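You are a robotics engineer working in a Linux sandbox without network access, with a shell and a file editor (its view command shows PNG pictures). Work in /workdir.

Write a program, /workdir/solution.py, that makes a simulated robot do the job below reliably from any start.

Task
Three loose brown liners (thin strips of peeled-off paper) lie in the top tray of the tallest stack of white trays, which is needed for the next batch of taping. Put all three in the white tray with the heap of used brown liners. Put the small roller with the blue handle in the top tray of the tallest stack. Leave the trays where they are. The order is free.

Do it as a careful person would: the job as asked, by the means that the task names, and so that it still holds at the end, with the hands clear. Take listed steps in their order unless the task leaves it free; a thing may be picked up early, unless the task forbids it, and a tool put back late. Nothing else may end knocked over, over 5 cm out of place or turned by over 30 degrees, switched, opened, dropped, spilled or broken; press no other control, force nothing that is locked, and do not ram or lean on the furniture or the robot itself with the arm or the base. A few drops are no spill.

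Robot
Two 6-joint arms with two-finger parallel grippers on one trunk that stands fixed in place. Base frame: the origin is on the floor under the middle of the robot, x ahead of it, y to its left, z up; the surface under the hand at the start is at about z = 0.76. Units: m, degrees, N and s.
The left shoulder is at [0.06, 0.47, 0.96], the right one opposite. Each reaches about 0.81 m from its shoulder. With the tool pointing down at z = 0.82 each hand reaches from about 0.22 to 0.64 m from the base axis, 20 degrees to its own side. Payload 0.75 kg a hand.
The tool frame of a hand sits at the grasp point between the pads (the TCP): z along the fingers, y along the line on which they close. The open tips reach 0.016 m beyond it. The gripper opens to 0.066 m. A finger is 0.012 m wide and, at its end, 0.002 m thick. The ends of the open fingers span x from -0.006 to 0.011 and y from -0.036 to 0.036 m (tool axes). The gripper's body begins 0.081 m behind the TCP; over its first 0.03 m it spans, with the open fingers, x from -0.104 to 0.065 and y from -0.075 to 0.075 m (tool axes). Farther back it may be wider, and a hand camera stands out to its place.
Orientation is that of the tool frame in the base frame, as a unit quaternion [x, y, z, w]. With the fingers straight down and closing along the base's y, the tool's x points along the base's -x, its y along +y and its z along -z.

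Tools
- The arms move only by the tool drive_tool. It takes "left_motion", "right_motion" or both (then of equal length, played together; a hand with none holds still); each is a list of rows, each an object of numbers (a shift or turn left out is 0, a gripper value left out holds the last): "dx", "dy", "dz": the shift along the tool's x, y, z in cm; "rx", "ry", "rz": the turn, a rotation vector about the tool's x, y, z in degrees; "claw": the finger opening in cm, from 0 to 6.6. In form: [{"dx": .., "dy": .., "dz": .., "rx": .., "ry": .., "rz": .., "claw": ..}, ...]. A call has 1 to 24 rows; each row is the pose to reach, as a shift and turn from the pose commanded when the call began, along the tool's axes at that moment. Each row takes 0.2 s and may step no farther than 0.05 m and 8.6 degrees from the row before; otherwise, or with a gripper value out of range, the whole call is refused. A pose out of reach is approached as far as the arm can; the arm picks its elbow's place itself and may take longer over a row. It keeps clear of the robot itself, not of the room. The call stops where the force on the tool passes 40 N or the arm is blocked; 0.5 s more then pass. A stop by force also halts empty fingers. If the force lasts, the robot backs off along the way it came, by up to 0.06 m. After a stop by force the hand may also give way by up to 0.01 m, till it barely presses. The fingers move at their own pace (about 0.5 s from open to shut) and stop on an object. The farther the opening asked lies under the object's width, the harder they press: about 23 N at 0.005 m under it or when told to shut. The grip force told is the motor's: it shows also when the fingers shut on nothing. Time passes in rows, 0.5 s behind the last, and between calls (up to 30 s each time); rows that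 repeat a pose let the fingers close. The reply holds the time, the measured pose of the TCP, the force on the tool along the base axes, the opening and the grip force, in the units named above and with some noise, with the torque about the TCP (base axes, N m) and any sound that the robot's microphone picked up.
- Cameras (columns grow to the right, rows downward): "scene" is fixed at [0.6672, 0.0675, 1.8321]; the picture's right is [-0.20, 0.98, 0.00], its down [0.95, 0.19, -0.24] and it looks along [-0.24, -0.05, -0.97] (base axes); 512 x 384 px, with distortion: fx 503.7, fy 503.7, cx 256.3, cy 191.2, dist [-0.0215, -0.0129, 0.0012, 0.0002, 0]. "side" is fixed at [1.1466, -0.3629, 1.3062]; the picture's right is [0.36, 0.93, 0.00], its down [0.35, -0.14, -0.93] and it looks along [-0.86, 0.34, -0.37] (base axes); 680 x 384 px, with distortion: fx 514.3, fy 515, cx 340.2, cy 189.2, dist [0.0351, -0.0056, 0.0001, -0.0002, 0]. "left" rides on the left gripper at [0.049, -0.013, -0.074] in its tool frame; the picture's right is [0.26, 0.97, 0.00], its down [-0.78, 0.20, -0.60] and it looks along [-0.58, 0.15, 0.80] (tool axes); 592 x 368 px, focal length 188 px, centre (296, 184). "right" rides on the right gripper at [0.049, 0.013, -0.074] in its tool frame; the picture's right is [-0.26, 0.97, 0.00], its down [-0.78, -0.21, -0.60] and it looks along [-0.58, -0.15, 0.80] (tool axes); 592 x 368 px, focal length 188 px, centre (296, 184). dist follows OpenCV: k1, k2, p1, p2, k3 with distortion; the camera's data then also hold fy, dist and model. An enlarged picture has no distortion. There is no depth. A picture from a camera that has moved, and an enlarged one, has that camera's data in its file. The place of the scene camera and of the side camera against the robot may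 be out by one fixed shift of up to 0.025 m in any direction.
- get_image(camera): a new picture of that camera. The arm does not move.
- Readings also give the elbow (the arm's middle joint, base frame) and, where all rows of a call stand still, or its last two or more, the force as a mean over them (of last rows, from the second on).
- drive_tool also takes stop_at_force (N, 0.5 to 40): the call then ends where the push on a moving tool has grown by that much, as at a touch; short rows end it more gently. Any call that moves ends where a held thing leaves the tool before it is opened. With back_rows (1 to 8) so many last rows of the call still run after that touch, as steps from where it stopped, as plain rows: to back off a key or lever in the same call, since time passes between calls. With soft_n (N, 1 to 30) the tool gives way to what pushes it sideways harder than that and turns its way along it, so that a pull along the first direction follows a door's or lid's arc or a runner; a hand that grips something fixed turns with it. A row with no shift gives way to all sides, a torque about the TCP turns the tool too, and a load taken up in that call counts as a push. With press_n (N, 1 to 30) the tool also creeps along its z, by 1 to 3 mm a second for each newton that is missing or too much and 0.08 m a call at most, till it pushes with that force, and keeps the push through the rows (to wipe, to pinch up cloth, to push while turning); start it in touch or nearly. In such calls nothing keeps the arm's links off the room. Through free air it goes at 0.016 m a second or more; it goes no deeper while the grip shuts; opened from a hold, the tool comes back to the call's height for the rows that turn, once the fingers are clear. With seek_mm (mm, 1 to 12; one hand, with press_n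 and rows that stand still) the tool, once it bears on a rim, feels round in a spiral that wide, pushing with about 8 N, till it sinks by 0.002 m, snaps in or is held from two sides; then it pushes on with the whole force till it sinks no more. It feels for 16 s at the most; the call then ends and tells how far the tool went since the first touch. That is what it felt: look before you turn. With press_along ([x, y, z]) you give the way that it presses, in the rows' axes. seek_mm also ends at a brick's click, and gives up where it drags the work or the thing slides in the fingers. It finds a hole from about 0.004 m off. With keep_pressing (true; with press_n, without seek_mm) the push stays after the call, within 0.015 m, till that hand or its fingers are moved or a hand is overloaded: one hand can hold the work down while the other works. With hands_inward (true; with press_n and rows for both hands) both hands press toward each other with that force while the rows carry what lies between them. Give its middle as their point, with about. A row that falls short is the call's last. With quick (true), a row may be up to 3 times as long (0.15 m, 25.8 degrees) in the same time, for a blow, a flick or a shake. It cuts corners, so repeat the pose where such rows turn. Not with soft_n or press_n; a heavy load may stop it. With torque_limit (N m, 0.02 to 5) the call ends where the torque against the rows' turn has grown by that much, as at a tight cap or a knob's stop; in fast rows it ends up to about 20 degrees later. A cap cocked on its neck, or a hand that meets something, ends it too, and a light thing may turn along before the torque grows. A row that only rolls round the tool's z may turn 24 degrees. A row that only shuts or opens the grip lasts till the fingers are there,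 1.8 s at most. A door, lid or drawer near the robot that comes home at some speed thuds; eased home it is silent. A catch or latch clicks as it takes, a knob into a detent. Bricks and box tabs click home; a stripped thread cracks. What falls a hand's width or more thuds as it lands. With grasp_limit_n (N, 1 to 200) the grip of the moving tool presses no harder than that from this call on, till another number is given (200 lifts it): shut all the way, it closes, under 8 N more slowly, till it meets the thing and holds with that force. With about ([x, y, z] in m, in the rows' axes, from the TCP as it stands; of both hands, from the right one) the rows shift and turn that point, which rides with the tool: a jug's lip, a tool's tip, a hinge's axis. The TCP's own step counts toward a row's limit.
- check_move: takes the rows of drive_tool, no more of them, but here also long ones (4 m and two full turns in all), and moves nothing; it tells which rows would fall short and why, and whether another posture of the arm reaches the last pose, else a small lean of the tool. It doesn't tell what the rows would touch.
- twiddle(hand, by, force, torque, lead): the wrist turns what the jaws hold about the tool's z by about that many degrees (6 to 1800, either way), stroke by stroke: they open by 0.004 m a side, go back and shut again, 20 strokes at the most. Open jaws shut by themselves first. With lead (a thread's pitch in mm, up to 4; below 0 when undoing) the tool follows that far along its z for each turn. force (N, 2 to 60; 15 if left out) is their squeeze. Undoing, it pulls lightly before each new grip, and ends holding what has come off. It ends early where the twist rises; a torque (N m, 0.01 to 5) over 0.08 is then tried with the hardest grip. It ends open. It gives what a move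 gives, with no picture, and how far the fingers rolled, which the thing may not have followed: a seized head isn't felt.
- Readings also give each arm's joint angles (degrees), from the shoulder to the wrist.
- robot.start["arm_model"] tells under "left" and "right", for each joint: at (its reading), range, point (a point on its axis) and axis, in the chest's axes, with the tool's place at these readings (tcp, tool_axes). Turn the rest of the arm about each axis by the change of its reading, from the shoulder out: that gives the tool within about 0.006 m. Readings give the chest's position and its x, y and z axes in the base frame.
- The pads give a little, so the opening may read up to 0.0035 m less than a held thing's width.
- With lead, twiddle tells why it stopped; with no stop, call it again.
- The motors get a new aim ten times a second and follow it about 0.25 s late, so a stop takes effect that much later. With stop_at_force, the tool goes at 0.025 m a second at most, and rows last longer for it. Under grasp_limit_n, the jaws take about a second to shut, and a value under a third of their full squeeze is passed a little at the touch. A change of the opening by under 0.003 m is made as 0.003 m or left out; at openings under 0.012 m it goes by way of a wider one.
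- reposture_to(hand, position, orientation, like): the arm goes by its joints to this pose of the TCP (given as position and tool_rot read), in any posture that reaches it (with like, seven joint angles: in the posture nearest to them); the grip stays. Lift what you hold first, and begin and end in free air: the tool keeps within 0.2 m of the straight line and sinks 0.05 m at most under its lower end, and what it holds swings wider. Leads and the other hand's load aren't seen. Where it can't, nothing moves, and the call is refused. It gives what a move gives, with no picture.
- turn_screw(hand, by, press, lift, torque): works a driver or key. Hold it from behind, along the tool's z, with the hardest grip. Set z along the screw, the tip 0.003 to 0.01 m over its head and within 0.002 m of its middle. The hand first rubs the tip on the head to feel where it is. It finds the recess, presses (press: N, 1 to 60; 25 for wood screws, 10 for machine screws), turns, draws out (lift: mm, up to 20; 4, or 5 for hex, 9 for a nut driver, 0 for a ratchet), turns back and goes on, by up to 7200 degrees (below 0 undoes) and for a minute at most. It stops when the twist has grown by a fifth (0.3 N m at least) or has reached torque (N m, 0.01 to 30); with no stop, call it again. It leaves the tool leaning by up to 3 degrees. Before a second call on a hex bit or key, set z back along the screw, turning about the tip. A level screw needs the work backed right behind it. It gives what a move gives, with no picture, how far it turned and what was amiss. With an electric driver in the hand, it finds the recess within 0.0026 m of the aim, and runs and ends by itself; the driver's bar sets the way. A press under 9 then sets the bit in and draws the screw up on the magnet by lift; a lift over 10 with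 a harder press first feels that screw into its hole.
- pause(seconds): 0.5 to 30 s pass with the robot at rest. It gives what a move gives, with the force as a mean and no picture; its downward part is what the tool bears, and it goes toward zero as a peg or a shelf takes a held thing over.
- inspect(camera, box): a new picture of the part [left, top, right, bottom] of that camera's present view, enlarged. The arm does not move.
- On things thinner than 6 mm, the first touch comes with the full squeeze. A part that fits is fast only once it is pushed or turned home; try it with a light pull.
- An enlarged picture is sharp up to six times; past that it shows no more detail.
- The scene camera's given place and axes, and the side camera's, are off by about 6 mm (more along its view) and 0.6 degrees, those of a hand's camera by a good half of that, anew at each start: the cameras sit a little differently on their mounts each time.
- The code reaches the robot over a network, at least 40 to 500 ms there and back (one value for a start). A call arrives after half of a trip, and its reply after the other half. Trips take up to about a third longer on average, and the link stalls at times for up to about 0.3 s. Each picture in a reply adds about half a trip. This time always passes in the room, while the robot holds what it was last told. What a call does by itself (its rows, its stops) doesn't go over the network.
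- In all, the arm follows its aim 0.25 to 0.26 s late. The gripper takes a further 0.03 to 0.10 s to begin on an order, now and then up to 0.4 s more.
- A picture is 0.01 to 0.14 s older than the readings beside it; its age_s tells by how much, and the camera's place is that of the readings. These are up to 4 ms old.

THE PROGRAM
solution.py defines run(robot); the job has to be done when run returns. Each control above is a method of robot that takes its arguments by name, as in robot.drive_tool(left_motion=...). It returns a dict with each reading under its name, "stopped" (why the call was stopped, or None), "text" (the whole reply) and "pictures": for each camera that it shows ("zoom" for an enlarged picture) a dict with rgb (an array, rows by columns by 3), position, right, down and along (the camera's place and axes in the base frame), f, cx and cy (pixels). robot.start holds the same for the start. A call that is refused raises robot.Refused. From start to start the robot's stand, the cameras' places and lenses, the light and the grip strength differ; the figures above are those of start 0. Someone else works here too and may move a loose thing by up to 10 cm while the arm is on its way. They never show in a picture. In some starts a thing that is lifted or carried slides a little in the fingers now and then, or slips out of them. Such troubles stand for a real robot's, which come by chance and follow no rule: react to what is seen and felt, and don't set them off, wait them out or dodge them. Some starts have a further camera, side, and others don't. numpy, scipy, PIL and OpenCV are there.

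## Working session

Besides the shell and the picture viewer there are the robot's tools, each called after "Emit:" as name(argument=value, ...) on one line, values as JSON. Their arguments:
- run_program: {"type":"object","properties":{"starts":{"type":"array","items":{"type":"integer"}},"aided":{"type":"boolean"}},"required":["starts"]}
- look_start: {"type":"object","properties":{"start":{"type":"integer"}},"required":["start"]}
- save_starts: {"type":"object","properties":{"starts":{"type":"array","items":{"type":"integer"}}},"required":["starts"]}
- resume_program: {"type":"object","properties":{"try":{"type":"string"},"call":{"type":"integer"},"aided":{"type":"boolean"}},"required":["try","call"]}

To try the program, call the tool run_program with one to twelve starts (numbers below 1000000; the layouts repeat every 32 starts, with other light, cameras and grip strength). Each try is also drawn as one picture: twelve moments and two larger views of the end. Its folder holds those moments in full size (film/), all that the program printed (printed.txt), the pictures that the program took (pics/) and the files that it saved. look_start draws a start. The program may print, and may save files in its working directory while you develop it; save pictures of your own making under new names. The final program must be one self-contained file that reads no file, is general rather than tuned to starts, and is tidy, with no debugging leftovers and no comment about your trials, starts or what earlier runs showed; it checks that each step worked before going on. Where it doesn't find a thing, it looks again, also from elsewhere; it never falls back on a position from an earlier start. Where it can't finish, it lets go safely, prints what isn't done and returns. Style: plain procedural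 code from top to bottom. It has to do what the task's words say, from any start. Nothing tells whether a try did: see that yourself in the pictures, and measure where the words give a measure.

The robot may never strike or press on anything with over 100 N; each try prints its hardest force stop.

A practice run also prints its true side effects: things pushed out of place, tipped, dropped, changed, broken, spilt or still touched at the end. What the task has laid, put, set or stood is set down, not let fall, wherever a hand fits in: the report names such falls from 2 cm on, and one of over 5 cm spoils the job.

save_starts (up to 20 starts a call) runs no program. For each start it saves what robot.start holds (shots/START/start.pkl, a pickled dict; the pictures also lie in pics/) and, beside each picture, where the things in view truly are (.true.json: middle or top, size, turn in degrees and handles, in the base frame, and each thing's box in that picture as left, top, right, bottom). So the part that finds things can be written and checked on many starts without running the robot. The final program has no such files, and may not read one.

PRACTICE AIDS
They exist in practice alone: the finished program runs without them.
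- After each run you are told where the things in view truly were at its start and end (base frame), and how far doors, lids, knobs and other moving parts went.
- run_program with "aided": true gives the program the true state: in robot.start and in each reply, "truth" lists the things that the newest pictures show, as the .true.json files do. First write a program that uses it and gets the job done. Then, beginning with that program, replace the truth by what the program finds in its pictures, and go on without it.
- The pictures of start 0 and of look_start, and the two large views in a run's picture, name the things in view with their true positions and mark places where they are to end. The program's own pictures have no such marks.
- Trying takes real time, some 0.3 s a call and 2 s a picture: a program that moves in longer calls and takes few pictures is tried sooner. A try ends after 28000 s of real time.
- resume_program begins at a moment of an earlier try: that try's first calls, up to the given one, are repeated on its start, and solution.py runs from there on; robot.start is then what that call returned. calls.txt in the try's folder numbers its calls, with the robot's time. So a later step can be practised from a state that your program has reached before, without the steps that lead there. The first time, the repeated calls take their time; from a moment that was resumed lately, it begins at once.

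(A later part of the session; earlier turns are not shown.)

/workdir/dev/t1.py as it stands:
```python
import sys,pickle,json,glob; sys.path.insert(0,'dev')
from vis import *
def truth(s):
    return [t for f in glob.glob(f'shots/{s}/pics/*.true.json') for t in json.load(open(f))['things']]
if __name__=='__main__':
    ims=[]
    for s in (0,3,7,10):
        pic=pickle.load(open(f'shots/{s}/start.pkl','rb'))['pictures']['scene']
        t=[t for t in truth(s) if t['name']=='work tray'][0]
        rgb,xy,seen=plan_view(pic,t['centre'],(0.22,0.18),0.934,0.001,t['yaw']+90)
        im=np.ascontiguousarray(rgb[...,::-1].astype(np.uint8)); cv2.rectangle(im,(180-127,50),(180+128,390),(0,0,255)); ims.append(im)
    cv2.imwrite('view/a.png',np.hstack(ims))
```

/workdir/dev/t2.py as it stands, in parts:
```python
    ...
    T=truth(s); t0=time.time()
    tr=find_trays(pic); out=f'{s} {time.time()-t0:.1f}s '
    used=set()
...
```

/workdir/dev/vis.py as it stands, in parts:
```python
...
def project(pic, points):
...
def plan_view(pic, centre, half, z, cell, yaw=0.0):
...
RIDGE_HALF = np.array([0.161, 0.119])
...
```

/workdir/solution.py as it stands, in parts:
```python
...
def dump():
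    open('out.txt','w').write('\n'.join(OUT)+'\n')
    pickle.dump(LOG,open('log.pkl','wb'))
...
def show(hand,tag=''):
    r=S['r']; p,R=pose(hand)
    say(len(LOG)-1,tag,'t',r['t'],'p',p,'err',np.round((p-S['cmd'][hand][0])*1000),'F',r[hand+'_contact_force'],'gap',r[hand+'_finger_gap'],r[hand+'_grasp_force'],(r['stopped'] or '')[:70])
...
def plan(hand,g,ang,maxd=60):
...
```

View /workdir/view/a.png

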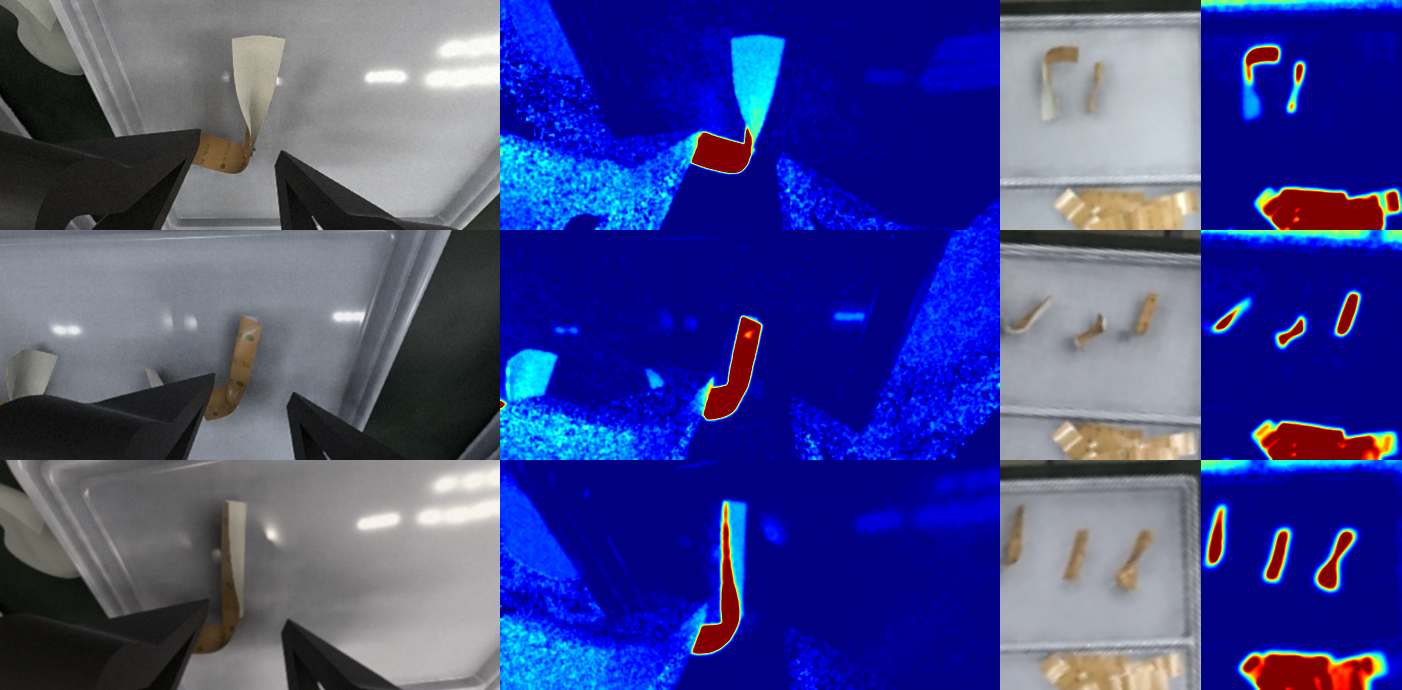

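```bash
cd /workdir
cat > dev/t4.py <<'E'
import sys,pickle,glob; sys.path.insert(0,'dev')
from vis import *
from scipy.spatial.transform import Rotation as Rot
for d in sorted(glob.glob('runs/008*')):
    L=pickle.load(open(d+'/log.pkl','rb')); out=''
    for n,kw,r in L:
        if 'left_position' in r: st=r
        if kw.get('tag') in('hover',):
            pic=r['pictures']['left']; p=np.array(st['left_position']); R=Rot.from_quat(st['left_tool_rot']).as_matrix(); g=st['left_finger_gap']/2
            v=cv2.GaussianBlur(pic['rgb'].max(-1).astype(np.float32),(0,0),1)
            yy,xx=np.mgrid[:v.shape[0],:v.shape[1]]; px=np.dstack([xx,yy])
            for s in (-1,1):
                c,o=project(pic,p+np.array([[0.011,s*g,0.016],[0.021,s*(g-0.008),0.016]])@R.T)
                near=np.linalg.norm(px-c,axis=-1)<20
                thr=(np.percentile(v[near],80)+v[near].min())/2
                dk=px[near&(v<min(thr,75))]
                e=dk[np.argmax((dk-c)@(o-c))]
                out+=f' {np.round(e-c).astype(int)} {len(dk)/near.sum():.2f}'
            out+=' |'
    print(d,out)
E
python3 dev/t4.py
cat > dev/t5.py <<'E'
import sys; sys.path.insert(0,'dev')
from t1 import *
ims=[]
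for s in (0,7,10,16):
    pic=pickle.load(open(f'shots/{s}/start.pkl','rb'))['pictures']['scene']
    t=[t for t in truth(s) if t['name']=='tape roller'][0]
    rgb,xy,seen=plan_view(pic,t['centre'],(0.04,0.11),0.812,0.001,t['yaw']+90)
    f=rgb+10; w=np.log(f[...,0]/f[...,2]); w-=np.median(w); rg=np.log(f[...,0]/f[...,1])
    b=np.argwhere(w<-0.3); r=np.argwhere(rg>0.4)
    print(s,b.min(0),b.max(0),r.min(0),r.max(0),np.percentile(w,[1,3]),np.median(rgb[rg>0.4],0),np.median(rgb[w<-0.3],0))
E
python3 dev/t5.py
```

```text
runs/008_start0  [-4 -2] 0.20 [0 0] 0.25 | [-5 -1] 0.18 [0 0] 0.25 | [-3 -1] 0.19 [0 1] 0.24 |
runs/008_start10  [-2  8] 0.10 [-1  8] 0.11 | [-1  7] 0.12 [0 8] 0.12 | [-2  8] 0.11 [-1  7] 0.13 |
runs/008_start2  [ 4 12] 0.08 [ 5 11] 0.05 | [ 4 13] 0.07 [ 4 12] 0.05 | [ 3 13] 0.06 [ 4 13] 0.04 |
runs/008_start9  [-11  -1] 0.08 [-7  1] 0.28 | [-11  -1] 0.08 [-7  0] 0.28 | [-13  -1] 0.05 [-7  2] 0.25 |
0 [45 86] [ 61 169] [41 24] [61 46] [-0.50165701 -0.44338575] [122.822266  72.663086  57.719727] [53.63965 69.83594 99.82715]
7 [ 22 101] [ 36 181] [22 37] [38 58] [-0.43202975 -0.38994324] [136.16504  82.20508  61.84082] [ 63.565918  78.99756  101.078125]
10 [36 86] [ 51 166] [31 23] [52 44] [-0.50152081 -0.45315313] [121.89453   70.825195  53.26953 ] [50.801758 67.5625   92.15234 ]
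16 [ 33 115] [ 49 197] [27 54] [50 75] [-0.49294481 -0.43615493] [132.86328   79.73926   63.070312] [ 62.01367   80.365234 111.59766 ]
```

```bash
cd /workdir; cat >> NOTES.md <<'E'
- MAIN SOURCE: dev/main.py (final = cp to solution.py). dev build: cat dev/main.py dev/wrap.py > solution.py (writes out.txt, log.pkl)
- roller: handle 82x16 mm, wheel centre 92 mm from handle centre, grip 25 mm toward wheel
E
cat > dev/main.py <<'E'
"""Move the loose liners from the tallest stack of trays to the tray with the heap,
then lay the roller in the top tray of that stack.

A tray is (x, y, rim height, yaw). A hand pose is (x, y, z of the fingertips, heading, tilt):
the fingers close level and across the heading, and lean from the vertical toward it by the tilt.
"""
import cv2
import numpy as np
from scipy.optimize import minimize
from scipy.spatial import cKDTree
from scipy.spatial.transform import Rotation

UP = np.array([0.0, 0.0, 1.0])
TABLE_Z = 0.76
LINER_COUNT = 3

# The robot (m). Points of the hand are in tool axes.
SHOULDER = {"left": np.array([0.06, 0.47, 0.96]), "right": np.array([0.06, -0.47, 0.96])}
WRIST_TO_TCP = 0.2
FULL_REACH = 0.598
EASY_REACH = 0.586
FINGERTIP = np.array([0.003, 0.0, 0.016])
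BODY_POINTS = np.array([(x, y, -0.081) for x in (-0.104, -0.02, 0.065) for y in (-0.075, 0, 0.075)]
                       + [(x, y, -0.15) for x in (-0.12, 0.05) for y in (-0.06, 0.06)] + [(0.06, 0, -0.07)])

# The trays (m): half sizes of the outline, of the bright ridge on the rim and of the floor.
TRAY_HALF = np.array([0.170, 0.1275])
RIDGE_HALF = np.array([0.161, 0.119])
FLOOR_HALF = np.array([0.151, 0.109])
DIVIDER_HALF = 0.007
RIM_HEIGHT = 0.015

# The roller (m), from the middle of its handle toward its wheel.
HANDLE_RADIUS = 0.009
BALANCE_POINT = 0.023
WHEEL_POINT = 0.092
ROLLER_ENDS = (-0.042, 0.104)

# Finger openings (cm). A liner is first only bowed between the pads, and squeezed if that fails.
LINER_OPENING = 4.2
PINCH_GAPS = (0.45, 0.3, 0.0)
ROLLER_OPENING = 4.6


# ---------------------------------------------------------------- geometry

def turn(angle):
    c, s = np.cos(np.radians(angle)), np.sin(np.radians(angle))
    return np.moveaxis(np.array([[c, -s], [s, c]]), (0, 1), (-2, -1))


def bearing(vector):
    return np.degrees(np.arctan2(vector[..., 1], vector[..., 0]))


def wrap(angle, period=360):
    return (angle + period / 2) % period - period / 2


def grid(*values):
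    return np.stack(np.meshgrid(*values, indexing="ij"), -1).reshape(-1, len(values)).astype(float)


def long_axis(points):
    return np.linalg.eigh(np.cov(points.T))[1][:, 1]


def in_tray_axes(tray, xy):
    return (xy - tray[:2]) @ turn(tray[3])


def wall_clearance(tray, xy):
    """How far points lie from the nearest wall of a compartment; negative off its floor."""
    local = abs(in_tray_axes(tray, xy))
    return np.minimum((FLOOR_HALF - local).min(-1), local[..., 0] - DIVIDER_HALF)


def ground(trays, xy, margin=0.0):
    """Height of the table, tray floor or rim under points, with the rims widened by a margin."""
    height = np.full(xy.shape[:-1], TABLE_Z)
    for tray in trays:
        over = (abs(in_tray_axes(tray, xy)) < TRAY_HALF + margin).all(-1)
        top = tray[2] - RIM_HEIGHT * (wall_clearance(tray, xy) > margin)
        height = np.where(over, np.maximum(height, top), height)
    return height


def tool_axes(heading, tilt):
    return Rotation.from_euler("ZY", np.stack([heading, 180 - tilt], -1), degrees=True).as_matrix()


def tip_offset(axes):
    """From the TCP to the point between the fingertips, at the height of their lowest corners."""
    return axes @ FINGERTIP - 0.008 * abs(axes[..., 2, :1]) * UP


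# ---------------------------------------------------------------- pictures

def project(pic, points):
    rays = np.asarray(points, float) - pic["position"]
    depth = np.maximum(rays @ pic["along"], 1e-4)
    x, y = rays @ pic["right"] / depth, rays @ pic["down"] / depth
    k1, k2, p1, p2, k3 = pic.get("dist", np.zeros(5))
    r2 = np.minimum(x * x + y * y, 1.5)
    radial = 1 + r2 * (k1 + r2 * (k2 + r2 * k3))
    x, y = (x * radial + 2 * p1 * x * y + p2 * (r2 + 2 * x * x),
            y * radial + p1 * (r2 + 2 * y * y) + 2 * p2 * x * y)
    return np.stack([pic["cx"] + pic["f"] * x, pic["cy"] + pic.get("fy", pic["f"]) * y], -1)


def plan_view(pic, centre, half, z, cell=0.001, yaw=0.0):
    """A picture redrawn on a level plane: colours, the place of each cell and which cells are in view."""
    u, v = (np.arange(-round(h / cell), round(h / cell) + 1) * cell for h in half)
    xy = grid(u, v).reshape(len(u), len(v), 2) @ turn(yaw).T + np.asarray(centre)[:2]
    pixels = project(pic, np.dstack([xy, np.full(xy.shape[:2], z)])).astype(np.float32)
    last = np.float32(pic["rgb"].shape[1::-1]) - 1
    seen = ((pixels >= 0) & (pixels <= last)).all(-1)
    return cv2.remap(pic["rgb"].astype(np.float32), np.clip(pixels, 0, last), None, cv2.INTER_LINEAR), xy, seen


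def morph(mask, operation, size):
    disc = cv2.getStructuringElement(cv2.MORPH_ELLIPSE, (size, size))
    return cv2.morphologyEx(mask.astype(np.uint8), operation, disc) > 0


def colour_masks(rgb, seen):
    """Sort pixels by their colour against the white of the trays. A liner's back is pale, not brown."""
    red, green, blue = np.log(cv2.GaussianBlur(rgb.astype(np.float32), (0, 0), 1.0) + 10).transpose(2, 0, 1)
    glare = blue > np.log(250)
    usable = seen & ~glare
    if usable.any():
        white = usable & (blue > np.percentile(blue[usable], 90) - 0.5)
        red, green, blue = red - np.median((red - green)[white]), green, blue - np.median((blue - green)[white])
        level = np.median(green[white])
    else:
        level = np.log(250)
    warmth, light = red - blue, np.exp(green - level) * seen
    wheel = morph((warmth > 0.3) & (red - green > 0.52 * warmth) & (light > 0.2), cv2.MORPH_OPEN, 5)
    brown = (warmth > 0.28) & (light > 0.36) & ~morph(wheel, cv2.MORPH_DILATE, 13)
    pale = morph((warmth > 0.085) & (light > 0.55) & (light < 1.15) & ~glare, cv2.MORPH_OPEN, 3)
    handle = morph((warmth < -0.2) & (blue - green > 0.11) & (light > 0.15), cv2.MORPH_OPEN, 5)
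    return {"brown": brown, "paper": brown | pale, "deep brown": brown & (warmth > 0.5),
            "handle": handle, "wheel": wheel, "bare": (light > 0.5) & (abs(warmth) < 0.06) & ~glare}


def blobs(mask, gap, least):
    """The patches of a mask, joined across narrow gaps, that have at least so many pixels."""
    count, labels = cv2.connectedComponents(morph(mask, cv2.MORPH_DILATE, gap).astype(np.uint8))
    patches = (mask & (labels == label) for label in range(1, count))
    return [patch for patch in patches if patch.sum() >= least]


def scene_picture(job, tray=None):
    """A picture of the scene camera, enlarged on a tray if one is given, with its place corrected."""
    if tray is None:
        pic = job["robot"].get_image(camera="scene")["pictures"]["scene"]
    else:
        corners = grid((-1, 1), (-1, 1)) * (TRAY_HALF + 0.015) @ turn(tray[3]).T + tray[:2]
        pixels = project(job["overview"], np.c_[corners, np.full(4, tray[2])])
        pixels = np.clip(pixels, 0, job["overview"]["rgb"].shape[1::-1])
        box = [int(v) for v in np.r_[pixels.min(0), pixels.max(0)]]
        pic = job["robot"].inspect(camera="scene", box=box)["pictures"]["zoom"]
    return dict(pic, position=pic["position"] + job["camera shift"])


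def hand_picture(job, hand):
    """A picture of a hand's camera, its centre corrected by where the open fingertips show."""
    pic = job["robot"].get_image(camera=hand)["pictures"][hand]
    tcp, axes = tcp_pose(job, hand)
    half = finger_gap(job, hand) / 2
    grey = cv2.GaussianBlur(pic["rgb"].max(-1).astype(np.float32), (0, 0), 1.0)
    pixels = np.dstack(np.indices(grey.shape)[::-1])
    errors = []
    for side in (-1, 1):
        marks = np.array([(0.011, side * half, 0.016), (0.021, side * (half - 0.008), 0.016)])
        corner, outward = project(pic, tcp + marks @ axes.T)
        near = np.linalg.norm(pixels - corner, axis=-1) < 28
        dark = pixels[near & (grey < min(75, (np.percentile(grey[near], 80) + grey[near].min()) / 2))] - corner
        if len(dark):
            errors.append(dark[np.argmax(dark @ (outward - corner))])
    if half > 0.015 and len(errors) == 2 and np.linalg.norm(errors[0] - errors[1]) < 9 \
            and np.linalg.norm(errors, axis=1).max() < 23:
        job["lens shift"][hand] = np.mean(errors, 0)
    shift = job["lens shift"][hand]
    return dict(pic, cx=pic["cx"] + shift[0], cy=pic["cy"] + shift[1])


# ---------------------------------------------------------------- finding things

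def ridge_lines(pic, tray):
    """How clearly the four sides and the divider of a tray show as bright ridges, and how much is in view."""
    a, b = RIDGE_HALF
    t = np.linspace(-0.9, 0.9, 60)
    local = np.array([grid([u], b * t) for u in (-a, 0, a)] + [grid(a * t, [v]) for v in (-b, b)])
    across = np.array([[(0.005, 0)]] * 3 + [[(0, 0.005)]] * 2)
    xy = np.vstack([local - across, local, local + across]) @ turn(tray[3]).T + tray[:2]
    pixels = project(pic, np.dstack([xy, np.full(xy.shape[:2], tray[2])])).astype(np.float32)
    seen = ((pixels[5:10] > 3) & (pixels[5:10] < np.array(pic["rgb"].shape[1::-1]) - 4)).all(-1)
    before, on, after = np.split(cv2.remap(pic["rgb"][..., 2].astype(np.float32), pixels, None, cv2.INTER_CUBIC), 3)
    strength = np.clip((on - np.maximum(before, after)) / (on + 60), -0.02, 0.12) * seen
    return strength.mean(1), seen.mean(1)


def fit_tray(pic, guess):
    """Refine a tray's pose, its height following from its apparent size. None if no tray is there."""
    simplex = np.vstack([guess, guess + np.diag([0.002, 0.002, 0.01, 0.7])])
    tray = minimize(lambda t: -ridge_lines(pic, t)[0].sum(), guess, method="Nelder-Mead",
                    options={"initial_simplex": simplex, "xatol": 1e-3, "fatol": 1e-4}).x
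    strength, seen = ridge_lines(pic, tray)
    strength = strength[seen > 0.2] / seen[seen > 0.2]
    return tray if len(strength) >= 4 and seen.mean() > 0.55 and strength.min() > 0.025 and strength.mean() > 0.055 else None


def find_trays(pic):
    """The top tray of each stack in view, the tallest first."""
    cell, pad, level, eye = 0.003, 90, TABLE_Z + 0.1, pic["position"]
    centre, half = (0.45, 0.0), (0.42, 0.9)
    rgb, _, seen = plan_view(pic, centre, half, level, cell)
    du, dv = np.gradient(cv2.GaussianBlur(rgb[..., 2], (0, 0), 1.5))
    edges = (du + 1j * dv)[seen]
    main_yaw = np.degrees(np.angle(np.sum(edges ** 4 / (abs(edges) ** 2 + 1)))) / 4
    guesses = []
    for twist in np.r_[-7:8, 83:98]:
        rgb, xy, seen = plan_view(pic, centre, half if twist < 45 else half[::-1], level, cell, main_yaw + twist)
        blue, lines = rgb[..., 2], []
        for axis, length in ((0, (65, 1)), (1, (1, 91))):
            beside = np.maximum(np.roll(blue, 2, axis), np.roll(blue, -2, axis))
            ridge = np.clip((blue - beside) / (blue + 60), -0.02, 0.08) * (seen & (blue > 70))
            lines.append(np.pad(np.sqrt(np.maximum(cv2.blur(ridge, length), 0)), pad))
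        best, height = np.zeros_like(blue), np.zeros_like(blue)
        for z in np.arange(TABLE_Z - 0.04, TABLE_Z + 0.3, 0.01):
            a, b = np.minimum(np.round(RIDGE_HALF * (eye[2] - level) / (eye[2] - z) / cell), pad - 1).astype(int)
            score = (sum(lines[0][pad + k:k - pad, pad:-pad] for k in (-a, 0, a))
                     + sum(lines[1][pad:-pad, pad + k:k - pad] for k in (-b, b)))
            height[score > best] = z
            best = np.maximum(best, score)
        for i, j in np.argwhere((best == cv2.dilate(best, np.ones((41, 41)))) & (best > 0.7)):
            middle = eye[:2] + (xy[i, j] - eye[:2]) * (eye[2] - height[i, j]) / (eye[2] - level)
            guesses.append((best[i, j], np.r_[middle, height[i, j], main_yaw + twist]))
    trays = []
    for _, guess in sorted(guesses, key=lambda g: -g[0]):
        if all((abs(in_tray_axes(tray, guess[:2])) > 1.9 * RIDGE_HALF).any() for tray in trays):
            tray = fit_tray(pic, guess)
            if tray is not None:
                trays.append(tray)
    return sorted(trays, key=lambda tray: -tray[2])


def find_roller(pic, centre, half, floor, yaw=0.0):
    """The blue handle with a red wheel in line with it, lying on the given floor, or None."""
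    rgb, xy, seen = plan_view(pic, centre, half, floor + HANDLE_RADIUS, yaw=yaw)
    masks = colour_masks(rgb, seen)
    for patch in blobs(masks["handle"], 9, 400):
        points = xy[patch]
        axis = long_axis(points)
        along = (points - points.mean(0)) @ axis
        middle = points.mean(0) + axis * (along.min() + along.max()) / 2
        for way in (axis, -axis):
            wheel = np.linalg.norm(xy[masks["wheel"]] - middle - WHEEL_POINT * way, axis=1) < 0.025
            if 0.05 < np.ptp(along) < 0.11 and wheel.sum() > 40:
                outline = middle + grid(ROLLER_ENDS, (-0.014, 0.014)) @ turn(bearing(way)).T
                return {"colour": "handle", "points": points, "floor": floor, "height": HANDLE_RADIUS,
                        "middle": middle, "way": way, "outline": outline}
    return None


def liner_from(points, floor):
    return {"colour": "paper", "points": points, "floor": floor, "height": 0.002,
            "outline": cv2.boxPoints(cv2.minAreaRect(np.float32(points * 1000))) / 1000.0}


def find_paper(pic, tray, roller):
    """Each patch of liner paper in a tray or on its rim. A point stands for a square millimetre."""
    floor = tray[2] - RIM_HEIGHT
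    rgb, xy, seen = plan_view(pic, tray, RIDGE_HALF, floor + 0.002, yaw=tray[3])
    masks = colour_masks(rgb, seen)
    paper = np.where(wall_clearance(tray, xy) > 0, masks["paper"], masks["deep brown"])
    if roller is not None:
        local = (xy - roller["outline"].mean(0)) @ turn(bearing(roller["way"]))
        paper &= (abs(local) > (0.085, 0.025)).any(-1) | masks["deep brown"]
    paper = morph(paper, cv2.MORPH_OPEN, 3)
    patches = [patch for patch in blobs(paper, 19, 50) if (patch & masks["brown"]).sum() > 20 or patch.sum() > 200]
    return [liner_from(xy[morph(patch, cv2.MORPH_CLOSE, 31)], floor) for patch in patches]


def lies_in(tray, thing, slack):
    return bool((abs(in_tray_axes(tray, thing["outline"])) < FLOOR_HALF + slack).all())


def survey(job, stand_off=0):
    """Move the arms out of the view and find the trays, the loose liners and the roller."""
    for hand in SHOULDER:
        park(job, hand, stand_off)
    job["camera shift"] = np.r_[np.median(job["shifts seen"], 0), np.median(job["shifts felt"] or [0])]
    job["overview"] = scene_picture(job)
    trays, paper, roller = [], [], None
    for tray in find_trays(job["overview"]):
        pic = scene_picture(job, tray)
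        closer = fit_tray(pic, tray)
        tray = tray if closer is None else closer
        found = find_roller(pic, tray, TRAY_HALF + 0.06, tray[2] - RIM_HEIGHT, tray[3])
        if found is not None and (abs(in_tray_axes(tray, found["outline"].mean(0))) > TRAY_HALF).any():
            found = None
        roller = roller or found
        trays.append(tray)
        paper.append(find_paper(pic, tray, found))
    heap_sizes = [max([len(patch["points"]) for patch in patches], default=0) for patches in paper]
    if len(trays) < 2 or max(heap_sizes[1:]) < 4000:
        return False
    heap = 1 + int(np.argmax(heap_sizes[1:]))
    if job["trays"] and trays[0][2] < job["trays"][0][2] - 0.06:
        return False
    binned = [patch for patch in paper[heap] if len(patch["points"]) > 4000 or lies_in(trays[heap], patch, 0.02)]
    job.update({"trays": trays, "heap tray": trays[heap], "roller": roller,
                "heap": np.vstack([patch["points"] for patch in binned]),
                "liners": [patch for patches in paper for patch in patches if not any(patch is b for b in binned)]})
    return True


def match(pic, thing, floor, around, reach):
    """The shift, within reach of the given one, that lays a thing's shape on what a hand picture shows."""
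    centre = thing["points"].mean(0)
    cells = np.round((thing["points"] - centre) / 0.001).astype(int)
    size, steps = abs(cells).max(), round(reach / 0.001)
    shape = np.zeros((2 * size + 1, 2 * size + 1), bool)
    shape[tuple((cells + size).T)] = True
    shape = morph(shape, cv2.MORPH_CLOSE, 3).astype(np.float32)
    rgb, _, seen = plan_view(pic, centre + around, [(size + steps) * 0.001] * 2, floor + thing["height"])
    masks = colour_masks(rgb, seen)
    evidence = cv2.GaussianBlur(np.float32(masks[thing["colour"]] - 0.4 * masks["bare"]), (0, 0), 2)
    score = cv2.matchTemplate(evidence, shape, cv2.TM_CCORR).ravel() / shape.sum()
    shifts = grid(*[np.arange(-steps, steps + 1)] * 2) * 0.001
    best = np.argmax(score - np.linalg.norm(shifts, axis=1))
    return around + shifts[best] if score[best] > 0.25 and abs(shifts[best]).max() < reach - 0.0005 else None


def paper_at_fingertips(job, hand):
    pic = hand_picture(job, hand)
    tcp, axes = tcp_pose(job, hand)
    column, row = np.round(project(pic, tcp + axes @ (0.011, 0, 0.012))).astype(int)
    view = pic["rgb"][:row + 30]
    paper = colour_masks(view, np.ones(view.shape[:2], bool))["paper"]
    return paper[row - 22:row + 22, column - 12:column + 12].sum() > 25


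def search_table(job):
    """Look between and around the trays, from above and with the hands' cameras, for a liner or the roller."""
    trays = job["trays"]
    views = [(None, None)]
    for tray in trays[1:]:
        gap = (tray[:2] + trays[0][:2]) / 2
        hand = min(SHOULDER, key=lambda h: np.linalg.norm(SHOULDER[h][:2] - gap))
        views += [(hand, gap + 0.3 * (tray[:2] - gap) + (ahead, 0)) for ahead in (-0.13, 0.0)]
    for hand, place in views:
        if hand is None:
            pic, centre, half = job["overview"], trays[0], (0.2, 0.55)
        else:
            travel(job, hand, np.r_[place, safe_height(job), 0, 0], 6.6)
            pic, centre, half = hand_picture(job, hand), (trays[0][0], place[1]), (0.2, 0.15)
        job["roller"] = job["roller"] or find_roller(pic, centre, half, TABLE_Z)
        rgb, xy, seen = plan_view(pic, centre, half, TABLE_Z + 0.002, yaw=trays[0][3])
        masks = colour_masks(rgb, seen)
        for patch in blobs(morph(masks["deep brown"], cv2.MORPH_OPEN, 3), 15, 80):
            sight = np.linspace(np.r_[xy[patch].mean(0), TABLE_Z + 0.001], pic["position"], 200)
            outside = all((abs(in_tray_axes(tray, sight[0, :2])) > RIDGE_HALF).any() for tray in trays)
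            if outside and patch.sum() < 3500 and (sight[:, 2] > ground(trays, sight[:, :2]) - RIM_HEIGHT).all():
                job["liners"].append(liner_from(xy[morph(patch, cv2.MORPH_CLOSE, 21)], TABLE_Z))
        if job["roller"] and len(job["liners"]) + job["delivered"] >= LINER_COUNT:
            return


# ---------------------------------------------------------------- choosing hand poses

def best_pose(job, hand, poses, costs, opening, shift=(0, 0)):
    """The cheapest of these poses that is in reach and keeps the hand off the trays, with its cost."""
    axes = tool_axes(poses[:, 3], poses[:, 4])
    tcp = poses[:, :3] - tip_offset(axes)
    wrist = tcp + np.r_[shift, 0] - WRIST_TO_TCP * axes[:, :, 2] - SHOULDER[hand]
    stretch, twist = np.linalg.norm(wrist, axis=1), abs(wrap(poses[:, 3] - bearing(wrist)))
    costs = costs + 0.03 * twist + 300 * np.maximum(stretch - 0.56, 0) + 4000 * np.maximum(stretch - EASY_REACH, 0)
    usable = np.flatnonzero((stretch < FULL_REACH - 0.003) & (np.linalg.norm(wrist[:, :2], axis=1) > 0.24) & (twist < 115))
    usable = usable[np.argsort(costs[usable])[:20000]]
    if not len(usable):
        return None, np.inf
    poses, costs, axes, tcp = poses[usable], costs[usable], axes[usable], tcp[usable]
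    body = tcp[:, None] + BODY_POINTS @ axes.transpose(0, 2, 1)
    costs[(body[..., 2] < ground(job["trays"], body[..., :2], 0.025) + 0.01).any(1)] = np.inf
    sweep = grid((-0.006, 0.011), np.linspace(-1, 1, 5) * (opening / 200 + 0.003), [0.016])
    sweep = tcp[:, None] + sweep @ axes.transpose(0, 2, 1)
    for margin, penalty in ((0.0, 60), (0.006, 25)):
        costs += penalty * (ground(job["trays"], sweep[..., :2], margin).max(1) > poses[:, 2] + 0.005)
    best = np.argmin(costs)
    return (poses[best], costs[best]) if np.isfinite(costs[best]) else (None, np.inf)


def plan_liner_grip(job, hand, liner, shift=(0, 0)):
    """A pose with a fingertip on the floor on either side of the strip, as square to it as may be."""
    points = liner["points"]
    centre, axis = points.mean(0), long_axis(points)
    wanted = centre + axis * (0, 0.014, -0.014)[job["misses"] % 3]
    order = np.argsort((points - centre) @ axis)
    options = grid((0, -0.007, 0.007), np.arange(-180, 180, 5), np.arange(0, 46, 3))
    aside, skew, tilt = options.T
    poses, costs = [], []
    for spot in points[order[np.linspace(0, len(order) - 1, 15).astype(int)]]:
        for _ in range(4):
            spot = points[np.linalg.norm(points - spot, axis=1) < 0.018].mean(0)
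        local = points[np.linalg.norm(points - spot, axis=1) < 0.035]
        heading = bearing(long_axis(local) if len(local) > 20 else axis) + skew
        xy = spot + turn(heading)[:, :, 1] * aside[:, None]
        poses.append(np.c_[xy, np.full(len(xy), liner["floor"]), heading, tilt])
        costs.append(1.2 * abs(wrap(skew, 180)) + 0.5 * tilt + 2000 * abs(aside) + 150 * np.linalg.norm(spot - wanted)
                     + 5000 * np.sum((spot - wanted) ** 2))
    return best_pose(job, hand, np.vstack(poses), np.concatenate(costs), LINER_OPENING, shift)


def placings(tray, thing, grip, tilts, clutter):
    """Poses that lay a thing, held by this grip, in a tray; cheap where it is clear of walls and clutter."""
    options = grid(np.arange(-0.13, 0.131, 0.01), np.arange(-0.09, 0.091, 0.01), np.arange(-180, 180, 10))
    xy, heading = options[:, :2] @ turn(tray[3]).T + tray[:2], options[:, 2] + tray[3]
    held = (thing["outline"] - grip[:2]) @ turn(grip[3])
    held = np.vstack([held * part for part in np.linspace(0, 1, 7)])
    laid = xy[:, None] + held @ turn(heading).transpose(0, 2, 1)
    costs = 60000 * np.maximum(0.045 - wall_clearance(tray, laid).min(1), 0) ** 2
    if len(clutter):
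        distance = cKDTree(clutter[::7]).query(laid, distance_upper_bound=0.05)[0]
        costs += 400 * np.maximum(0.04 - distance[:, 0], 0) + 400 * np.maximum(0.025 - distance.min(1), 0)
    poses = [np.c_[xy, np.full(len(xy), tray[2] - RIM_HEIGHT), heading, np.full(len(xy), tilt)] for tilt in tilts]
    return np.vstack(poses), np.tile(costs, len(tilts))


def clutter_besides(job, thing):
    others = [other for other in job["liners"] + [job["roller"]] if other is not None and other is not thing]
    return np.vstack([job["heap"]] + [other["points"] for other in others])


def plan_liner_place(job, hand, liner, grip):
    """Where to lay a liner: in the heap's tray, or on the tall stack where the hand on that side can take it."""
    carrier = heap_hand(job)
    tray = job["heap tray"] if hand == carrier else job["trays"][0]
    poses, costs = placings(tray, liner, grip, np.unique(np.r_[0, 12, 24, 36, grip[4]]), clutter_besides(job, liner))
    costs += 0.5 * abs(poses[:, 4] - grip[4])
    if hand != carrier:
        away = poses[:, :2] - SHOULDER[carrier][:2]
        costs += 300 * np.linalg.norm(away, axis=1) + 0.5 * abs(wrap(poses[:, 3] - bearing(away), 180))
    return best_pose(job, hand, poses, costs, LINER_OPENING)[0]


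def plan_roller(job, hand, roller, shift=(0, 0)):
    """A grip across the handle at the balance point and a place on the tall stack, with one tilt for both."""
    best = (None, None, np.inf)
    along = np.array([BALANCE_POINT, BALANCE_POINT - 0.012, BALANCE_POINT - 0.024])
    spots = roller["middle"] + along[:, None] * roller["way"]
    for tilt, heading in grid(np.arange(0, 41, 8), bearing(roller["way"]) + np.array([0, 180])):
        poses = np.c_[spots, np.tile([roller["floor"], heading, tilt], (len(spots), 1))]
        grip, cost = best_pose(job, hand, poses, 0.5 * tilt + 1000 * (BALANCE_POINT - along), ROLLER_OPENING, shift)
        if cost < best[2]:
            poses, costs = placings(job["trays"][0], roller, grip, [tilt], clutter_besides(job, roller))
            place, cost = best_pose(job, hand, poses, cost + costs + 0.03 * abs(wrap(poses[:, 3] - heading)), ROLLER_OPENING)
            if cost < best[2]:
                best = (grip, place, cost)
    return best


def heap_hand(job):
    return min(SHOULDER, key=lambda hand: np.linalg.norm(SHOULDER[hand][:2] - job["heap tray"][:2]))


# ---------------------------------------------------------------- moving

def tcp_pose(job, hand):
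    reading = job["reading"]
    return np.array(reading[hand + "_position"]), Rotation.from_quat(reading[hand + "_tool_rot"]).as_matrix()


def fingertips(job, hand):
    tcp, axes = tcp_pose(job, hand)
    return tcp + tip_offset(axes)


def finger_gap(job, hand):
    return job["reading"][hand + "_finger_gap"]


def safe_height(job):
    """A fingertip height that clears every stack: before any is known, that of the lower hand."""
    return job["trays"][0][2] + 0.07 if job["trays"] else min(fingertips(job, hand)[2] for hand in SHOULDER)


def drive(job, hand, rows, **options):
    job["reading"] = job["robot"].drive_tool(**{hand + "_motion": rows}, **options)
    return not job["reading"]["stopped"]


def arm_path(hand, start, end, pace):
    """TCP poses from start to end that swing the wrist round the shoulder and keep it in reach."""
    wrists = [tcp - WRIST_TO_TCP * axes[:, 2] - SHOULDER[hand] for tcp, axes in (start, end)]
    first, last = (np.array([np.linalg.norm(wrist[:2]), bearing(wrist), wrist[2]]) for wrist in wrists)
    last[0] = min(last[0], np.sqrt(FULL_REACH ** 2 - last[2] ** 2))
    begin, finish = (Rotation.from_euler("z", -polar[1], degrees=True) * Rotation.from_matrix(pose[1])
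                     for polar, pose in ((first, start), (last, end)))
    for count in range(1, 200):
        parts = np.linspace(0, 1, count + 1)[:, None]
        radius, swing, height = (first + parts * (last - first)).T
        swings = Rotation.from_euler("z", swing[:, None], degrees=True)
        turns = swings * begin * Rotation.from_rotvec(parts * (begin.inv() * finish).as_rotvec())
        tcps = SHOULDER[hand] + swings.apply(np.c_[radius, 0 * radius, height]) + turns.apply(WRIST_TO_TCP * UP)
        if np.linalg.norm(np.diff(tcps, axis=0), axis=1).max() <= pace \
                and np.degrees((turns[:-1].inv() * turns[1:]).magnitude()).max() <= 200 * pace:
            break
    return list(zip(tcps, turns.as_matrix()))


def move(job, hand, pose, claw=None, pace=0.035):
    """Move toward a pose. Joint friction alone can stop a call, so a stop is followed by a slower try."""
    axes = tool_axes(pose[3], pose[4])
    for speed in (1, 0.5, 0.3):
        path = arm_path(hand, tcp_pose(job, hand), (pose[:3] - tip_offset(axes), axes), pace * speed)
        for first in range(0, len(path) - 1, 24):
            origin, frame = path[first]
            rows = []
            for tcp, tool in path[first + 1:first + 25]:
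                step = np.r_[100 * (tcp - origin) @ frame, Rotation.from_matrix(frame.T @ tool).as_rotvec(degrees=True)]
                rows.append(dict(zip(("dx", "dy", "dz", "rx", "ry", "rz"), step.tolist())))
            if claw is not None:
                rows[0]["claw"] = claw
            if not drive(job, hand, rows):
                break
        else:
            return True
    return False


def settle(job, hand, pose, level=0.012, pace=0.02):
    """Repeat a move until the soft joints have brought the fingertips there."""
    for _ in range(4):
        if not move(job, hand, pose, pace=pace):
            return False
        error = fingertips(job, hand) - pose[:3]
        if np.linalg.norm(error[:2]) < 0.003 and abs(error[2]) < level:
            break
    return True


def drawn_back(pose, height):
    """The pose drawn back along the fingers until it is higher by so much."""
    fingers = tool_axes(pose[3], pose[4])[:, 2]
    return pose + np.r_[fingers * height / fingers[2], 0, 0]


def raised(pose, height):
    return pose + (0, 0, height, 0, 0)


def present_pose(job, hand):
    axes = tcp_pose(job, hand)[1]
    return np.r_[fingertips(job, hand), bearing(axes[:, 1]) - 90, np.degrees(np.arcsin(-axes[2, 0]))]


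def travel(job, hand, pose, claw=None, pace=0.035):
    """Go up clear of the stacks, across, and down to a pose."""
    height = safe_height(job)
    above = present_pose(job, hand)
    above[2] = height
    for _ in range(3):
        if fingertips(job, hand)[2] < height - 0.02 and not move(job, hand, above, pace=pace):
            return False
    above = raised(pose, max(height - pose[2], 0))
    if not move(job, hand, above, claw, pace):
        return False
    if above[2] - pose[2] > 0.05 and np.linalg.norm(fingertips(job, hand)[:2] - pose[:2]) > 0.008:
        move(job, hand, above, pace=pace)
    return above[2] == pose[2] or move(job, hand, pose, pace=pace)


def park(job, hand, stand_off=0):
    """Bring a hand high and to its own side, out of the scene camera's view of the trays."""
    swing = np.sign(SHOULDER[hand][1]) * (45 + 20 * stand_off)
    pose = np.r_[SHOULDER[hand][:2] + 0.27 * turn(swing)[:, 0], max(safe_height(job), TABLE_Z + 0.3), swing, 0]
    if np.linalg.norm(fingertips(job, hand) - pose[:3]) > 0.06:
        travel(job, hand, pose)


def set_fingers(job, hand, claw, **options):
    return drive(job, hand, [{"claw": claw}] * 2, **options)


def touch_down(job, hand, force=2):
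    """Creep straight down until a light push takes the hand no lower."""
    for rows in (12, 6, 8, 8, 8):
        before = fingertips(job, hand)[2]
        drive(job, hand, [{"dz": 0}] * rows, press_n=force, press_along=(-tcp_pose(job, hand)[1][2]).tolist())
        if rows < 12 and before - fingertips(job, hand)[2] < 0.001:
            break
    return fingertips(job, hand)[2]


def ease_up(job, hand, height):
    """Rise in small steps until the fingertips have just left what they touch."""
    goal = fingertips(job, hand)[2] + height
    for _ in range(12):
        drive(job, hand, [dict(zip(("dx", "dy", "dz"), (0.4 * tcp_pose(job, hand)[1][2]).tolist()))])
        if fingertips(job, hand)[2] >= goal:
            break


# ---------------------------------------------------------------- the steps of the job

def straddle(job, hand, thing, plan, opening):
    """Set the open fingertips on the floor on either side of a thing, guided by the hand's camera.

    plan(shift) gives the grip for the thing shifted from where it was surveyed. Returns that grip,
    or None if the thing is no longer there.
    """
    floor, shift = thing["floor"], np.zeros(2)
    hover = drawn_back(plan(shift), 0.075)
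    if not travel(job, hand, hover, opening):
        return None
    shift = match(hand_picture(job, hand), thing, floor, shift, 0.05)
    grip = None if shift is None else plan(shift)
    if grip is None:
        return None
    for _ in range(3):
        pose = np.r_[grip[:2] + shift, floor, grip[3:]]
        if not settle(job, hand, drawn_back(raised(pose, 0.02), 0.015)):
            return None
        pic = hand_picture(job, hand)
        shift = match(pic, thing, floor, shift, 0.03)
        if shift is None or not settle(job, hand, np.r_[grip[:2] + shift, floor + 0.026, grip[3:]], level=0.02):
            return None
        touched = touch_down(job, hand)
        if abs(touched - thing["floor"]) > 0.045:
            return None
        floor = touched
        shift = match(hand_picture(job, hand), thing, floor, shift, 0.035)
        if shift is None:
            return None
        along, across = abs((fingertips(job, hand)[:2] - grip[:2] - shift) @ turn(grip[3]))
        if along < 0.01 and across < 0.006:
            if thing["floor"] > job["trays"][0][2] - 0.03:
                job["shifts seen"].append(job["camera shift"][:2] + shift)
                job["shifts felt"].append(job["camera shift"][2] + floor - thing["floor"])
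            return grip
        move(job, hand, raised(present_pose(job, hand), 0.045))
    return None


def lay_down(job, hand, pose, force):
    """From above a pose, lower the hand until it or what it holds touches the floor there."""
    if not settle(job, hand, raised(pose, 0.028)):
        return False
    return touch_down(job, hand, force) < pose[2] + 0.025


def release_liner(job, hand):
    """Open the fingers just off the floor, so that they don't drag the tray, and draw back."""
    ease_up(job, hand, 0.002)
    set_fingers(job, hand, LINER_OPENING)
    move(job, hand, raised(present_pose(job, hand), 0.06), pace=0.015)


def fetch_liner(job):
    """Take the easiest loose liner to the heap's tray, or nearer to the hand that can. True if it was laid down."""
    carrier = heap_hand(job)
    choices = [(plan_liner_grip(job, hand, liner)[1] + 75 * (hand != carrier), hand, liner)
               for liner in job["liners"] for hand in SHOULDER]
    cost, hand, liner = min(choices, key=lambda choice: choice[0])
    if not np.isfinite(cost):
        return False
    grip = straddle(job, hand, liner, lambda shift: plan_liner_grip(job, hand, liner, shift)[0], LINER_OPENING)
    place = None if grip is None else plan_liner_place(job, hand, liner, grip)
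    if place is None:
        return False
    pinched_at = present_pose(job, hand)
    set_fingers(job, hand, PINCH_GAPS[min(job["misses"], len(PINCH_GAPS) - 1)])
    job["misses"] += 1
    if finger_gap(job, hand) > 0.009:
        release_liner(job, hand)
        return False
    move(job, hand, drawn_back(pinched_at, 0.08), pace=0.015)
    if not paper_at_fingertips(job, hand):
        lay_down(job, hand, pinched_at, 2)
        release_liner(job, hand)
        return False
    carried = travel(job, hand, raised(place, 0.07), pace=0.028) and lay_down(job, hand, place, 2)
    carried = carried and paper_at_fingertips(job, hand)
    release_liner(job, hand)
    if carried:
        job["misses"] = 0
    return carried


def holds_roller(job, hand):
    return 0.008 < finger_gap(job, hand) < 0.026


def fetch_roller(job):
    """Take the roller by its handle and lay it on the tall stack."""
    roller = job["roller"]
    costs = {hand: plan_roller(job, hand, roller)[2] for hand in SHOULDER}
    hand = min(costs, key=costs.get)
    if not np.isfinite(costs[hand]):
        return False
    grip = straddle(job, hand, roller, lambda shift: plan_roller(job, hand, roller, shift)[0], ROLLER_OPENING)
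    if grip is None:
        return False
    poses, costs = placings(job["trays"][0], roller, grip, [grip[4]], clutter_besides(job, roller))
    place = best_pose(job, hand, poses, costs + 0.03 * abs(wrap(poses[:, 3] - grip[3])), ROLLER_OPENING)[0]
    ease_up(job, hand, 0.001)
    set_fingers(job, hand, 0.0)
    carried = holds_roller(job, hand) and travel(job, hand, raised(place, 0.06), pace=0.022)
    carried = carried and holds_roller(job, hand) and lay_down(job, hand, place, 3)
    set_fingers(job, hand, ROLLER_OPENING)
    move(job, hand, drawn_back(present_pose(job, hand), 0.07), pace=0.015)
    return carried


def roller_in_place(job):
    tray, roller = job["trays"][0], job["roller"]
    return roller is not None and roller["floor"] > tray[2] - 0.03 and lies_in(tray, roller, 0.005)


def run(robot):
    job = {"robot": robot, "reading": robot.start, "trays": [], "delivered": 0, "misses": 0,
           "shifts seen": [np.zeros(2)], "shifts felt": [], "lens shift": {hand: np.zeros(2) for hand in SHOULDER}}
    liner_tries, roller_tries, searches, heap_before = 12, 5, 3, None
    while True:
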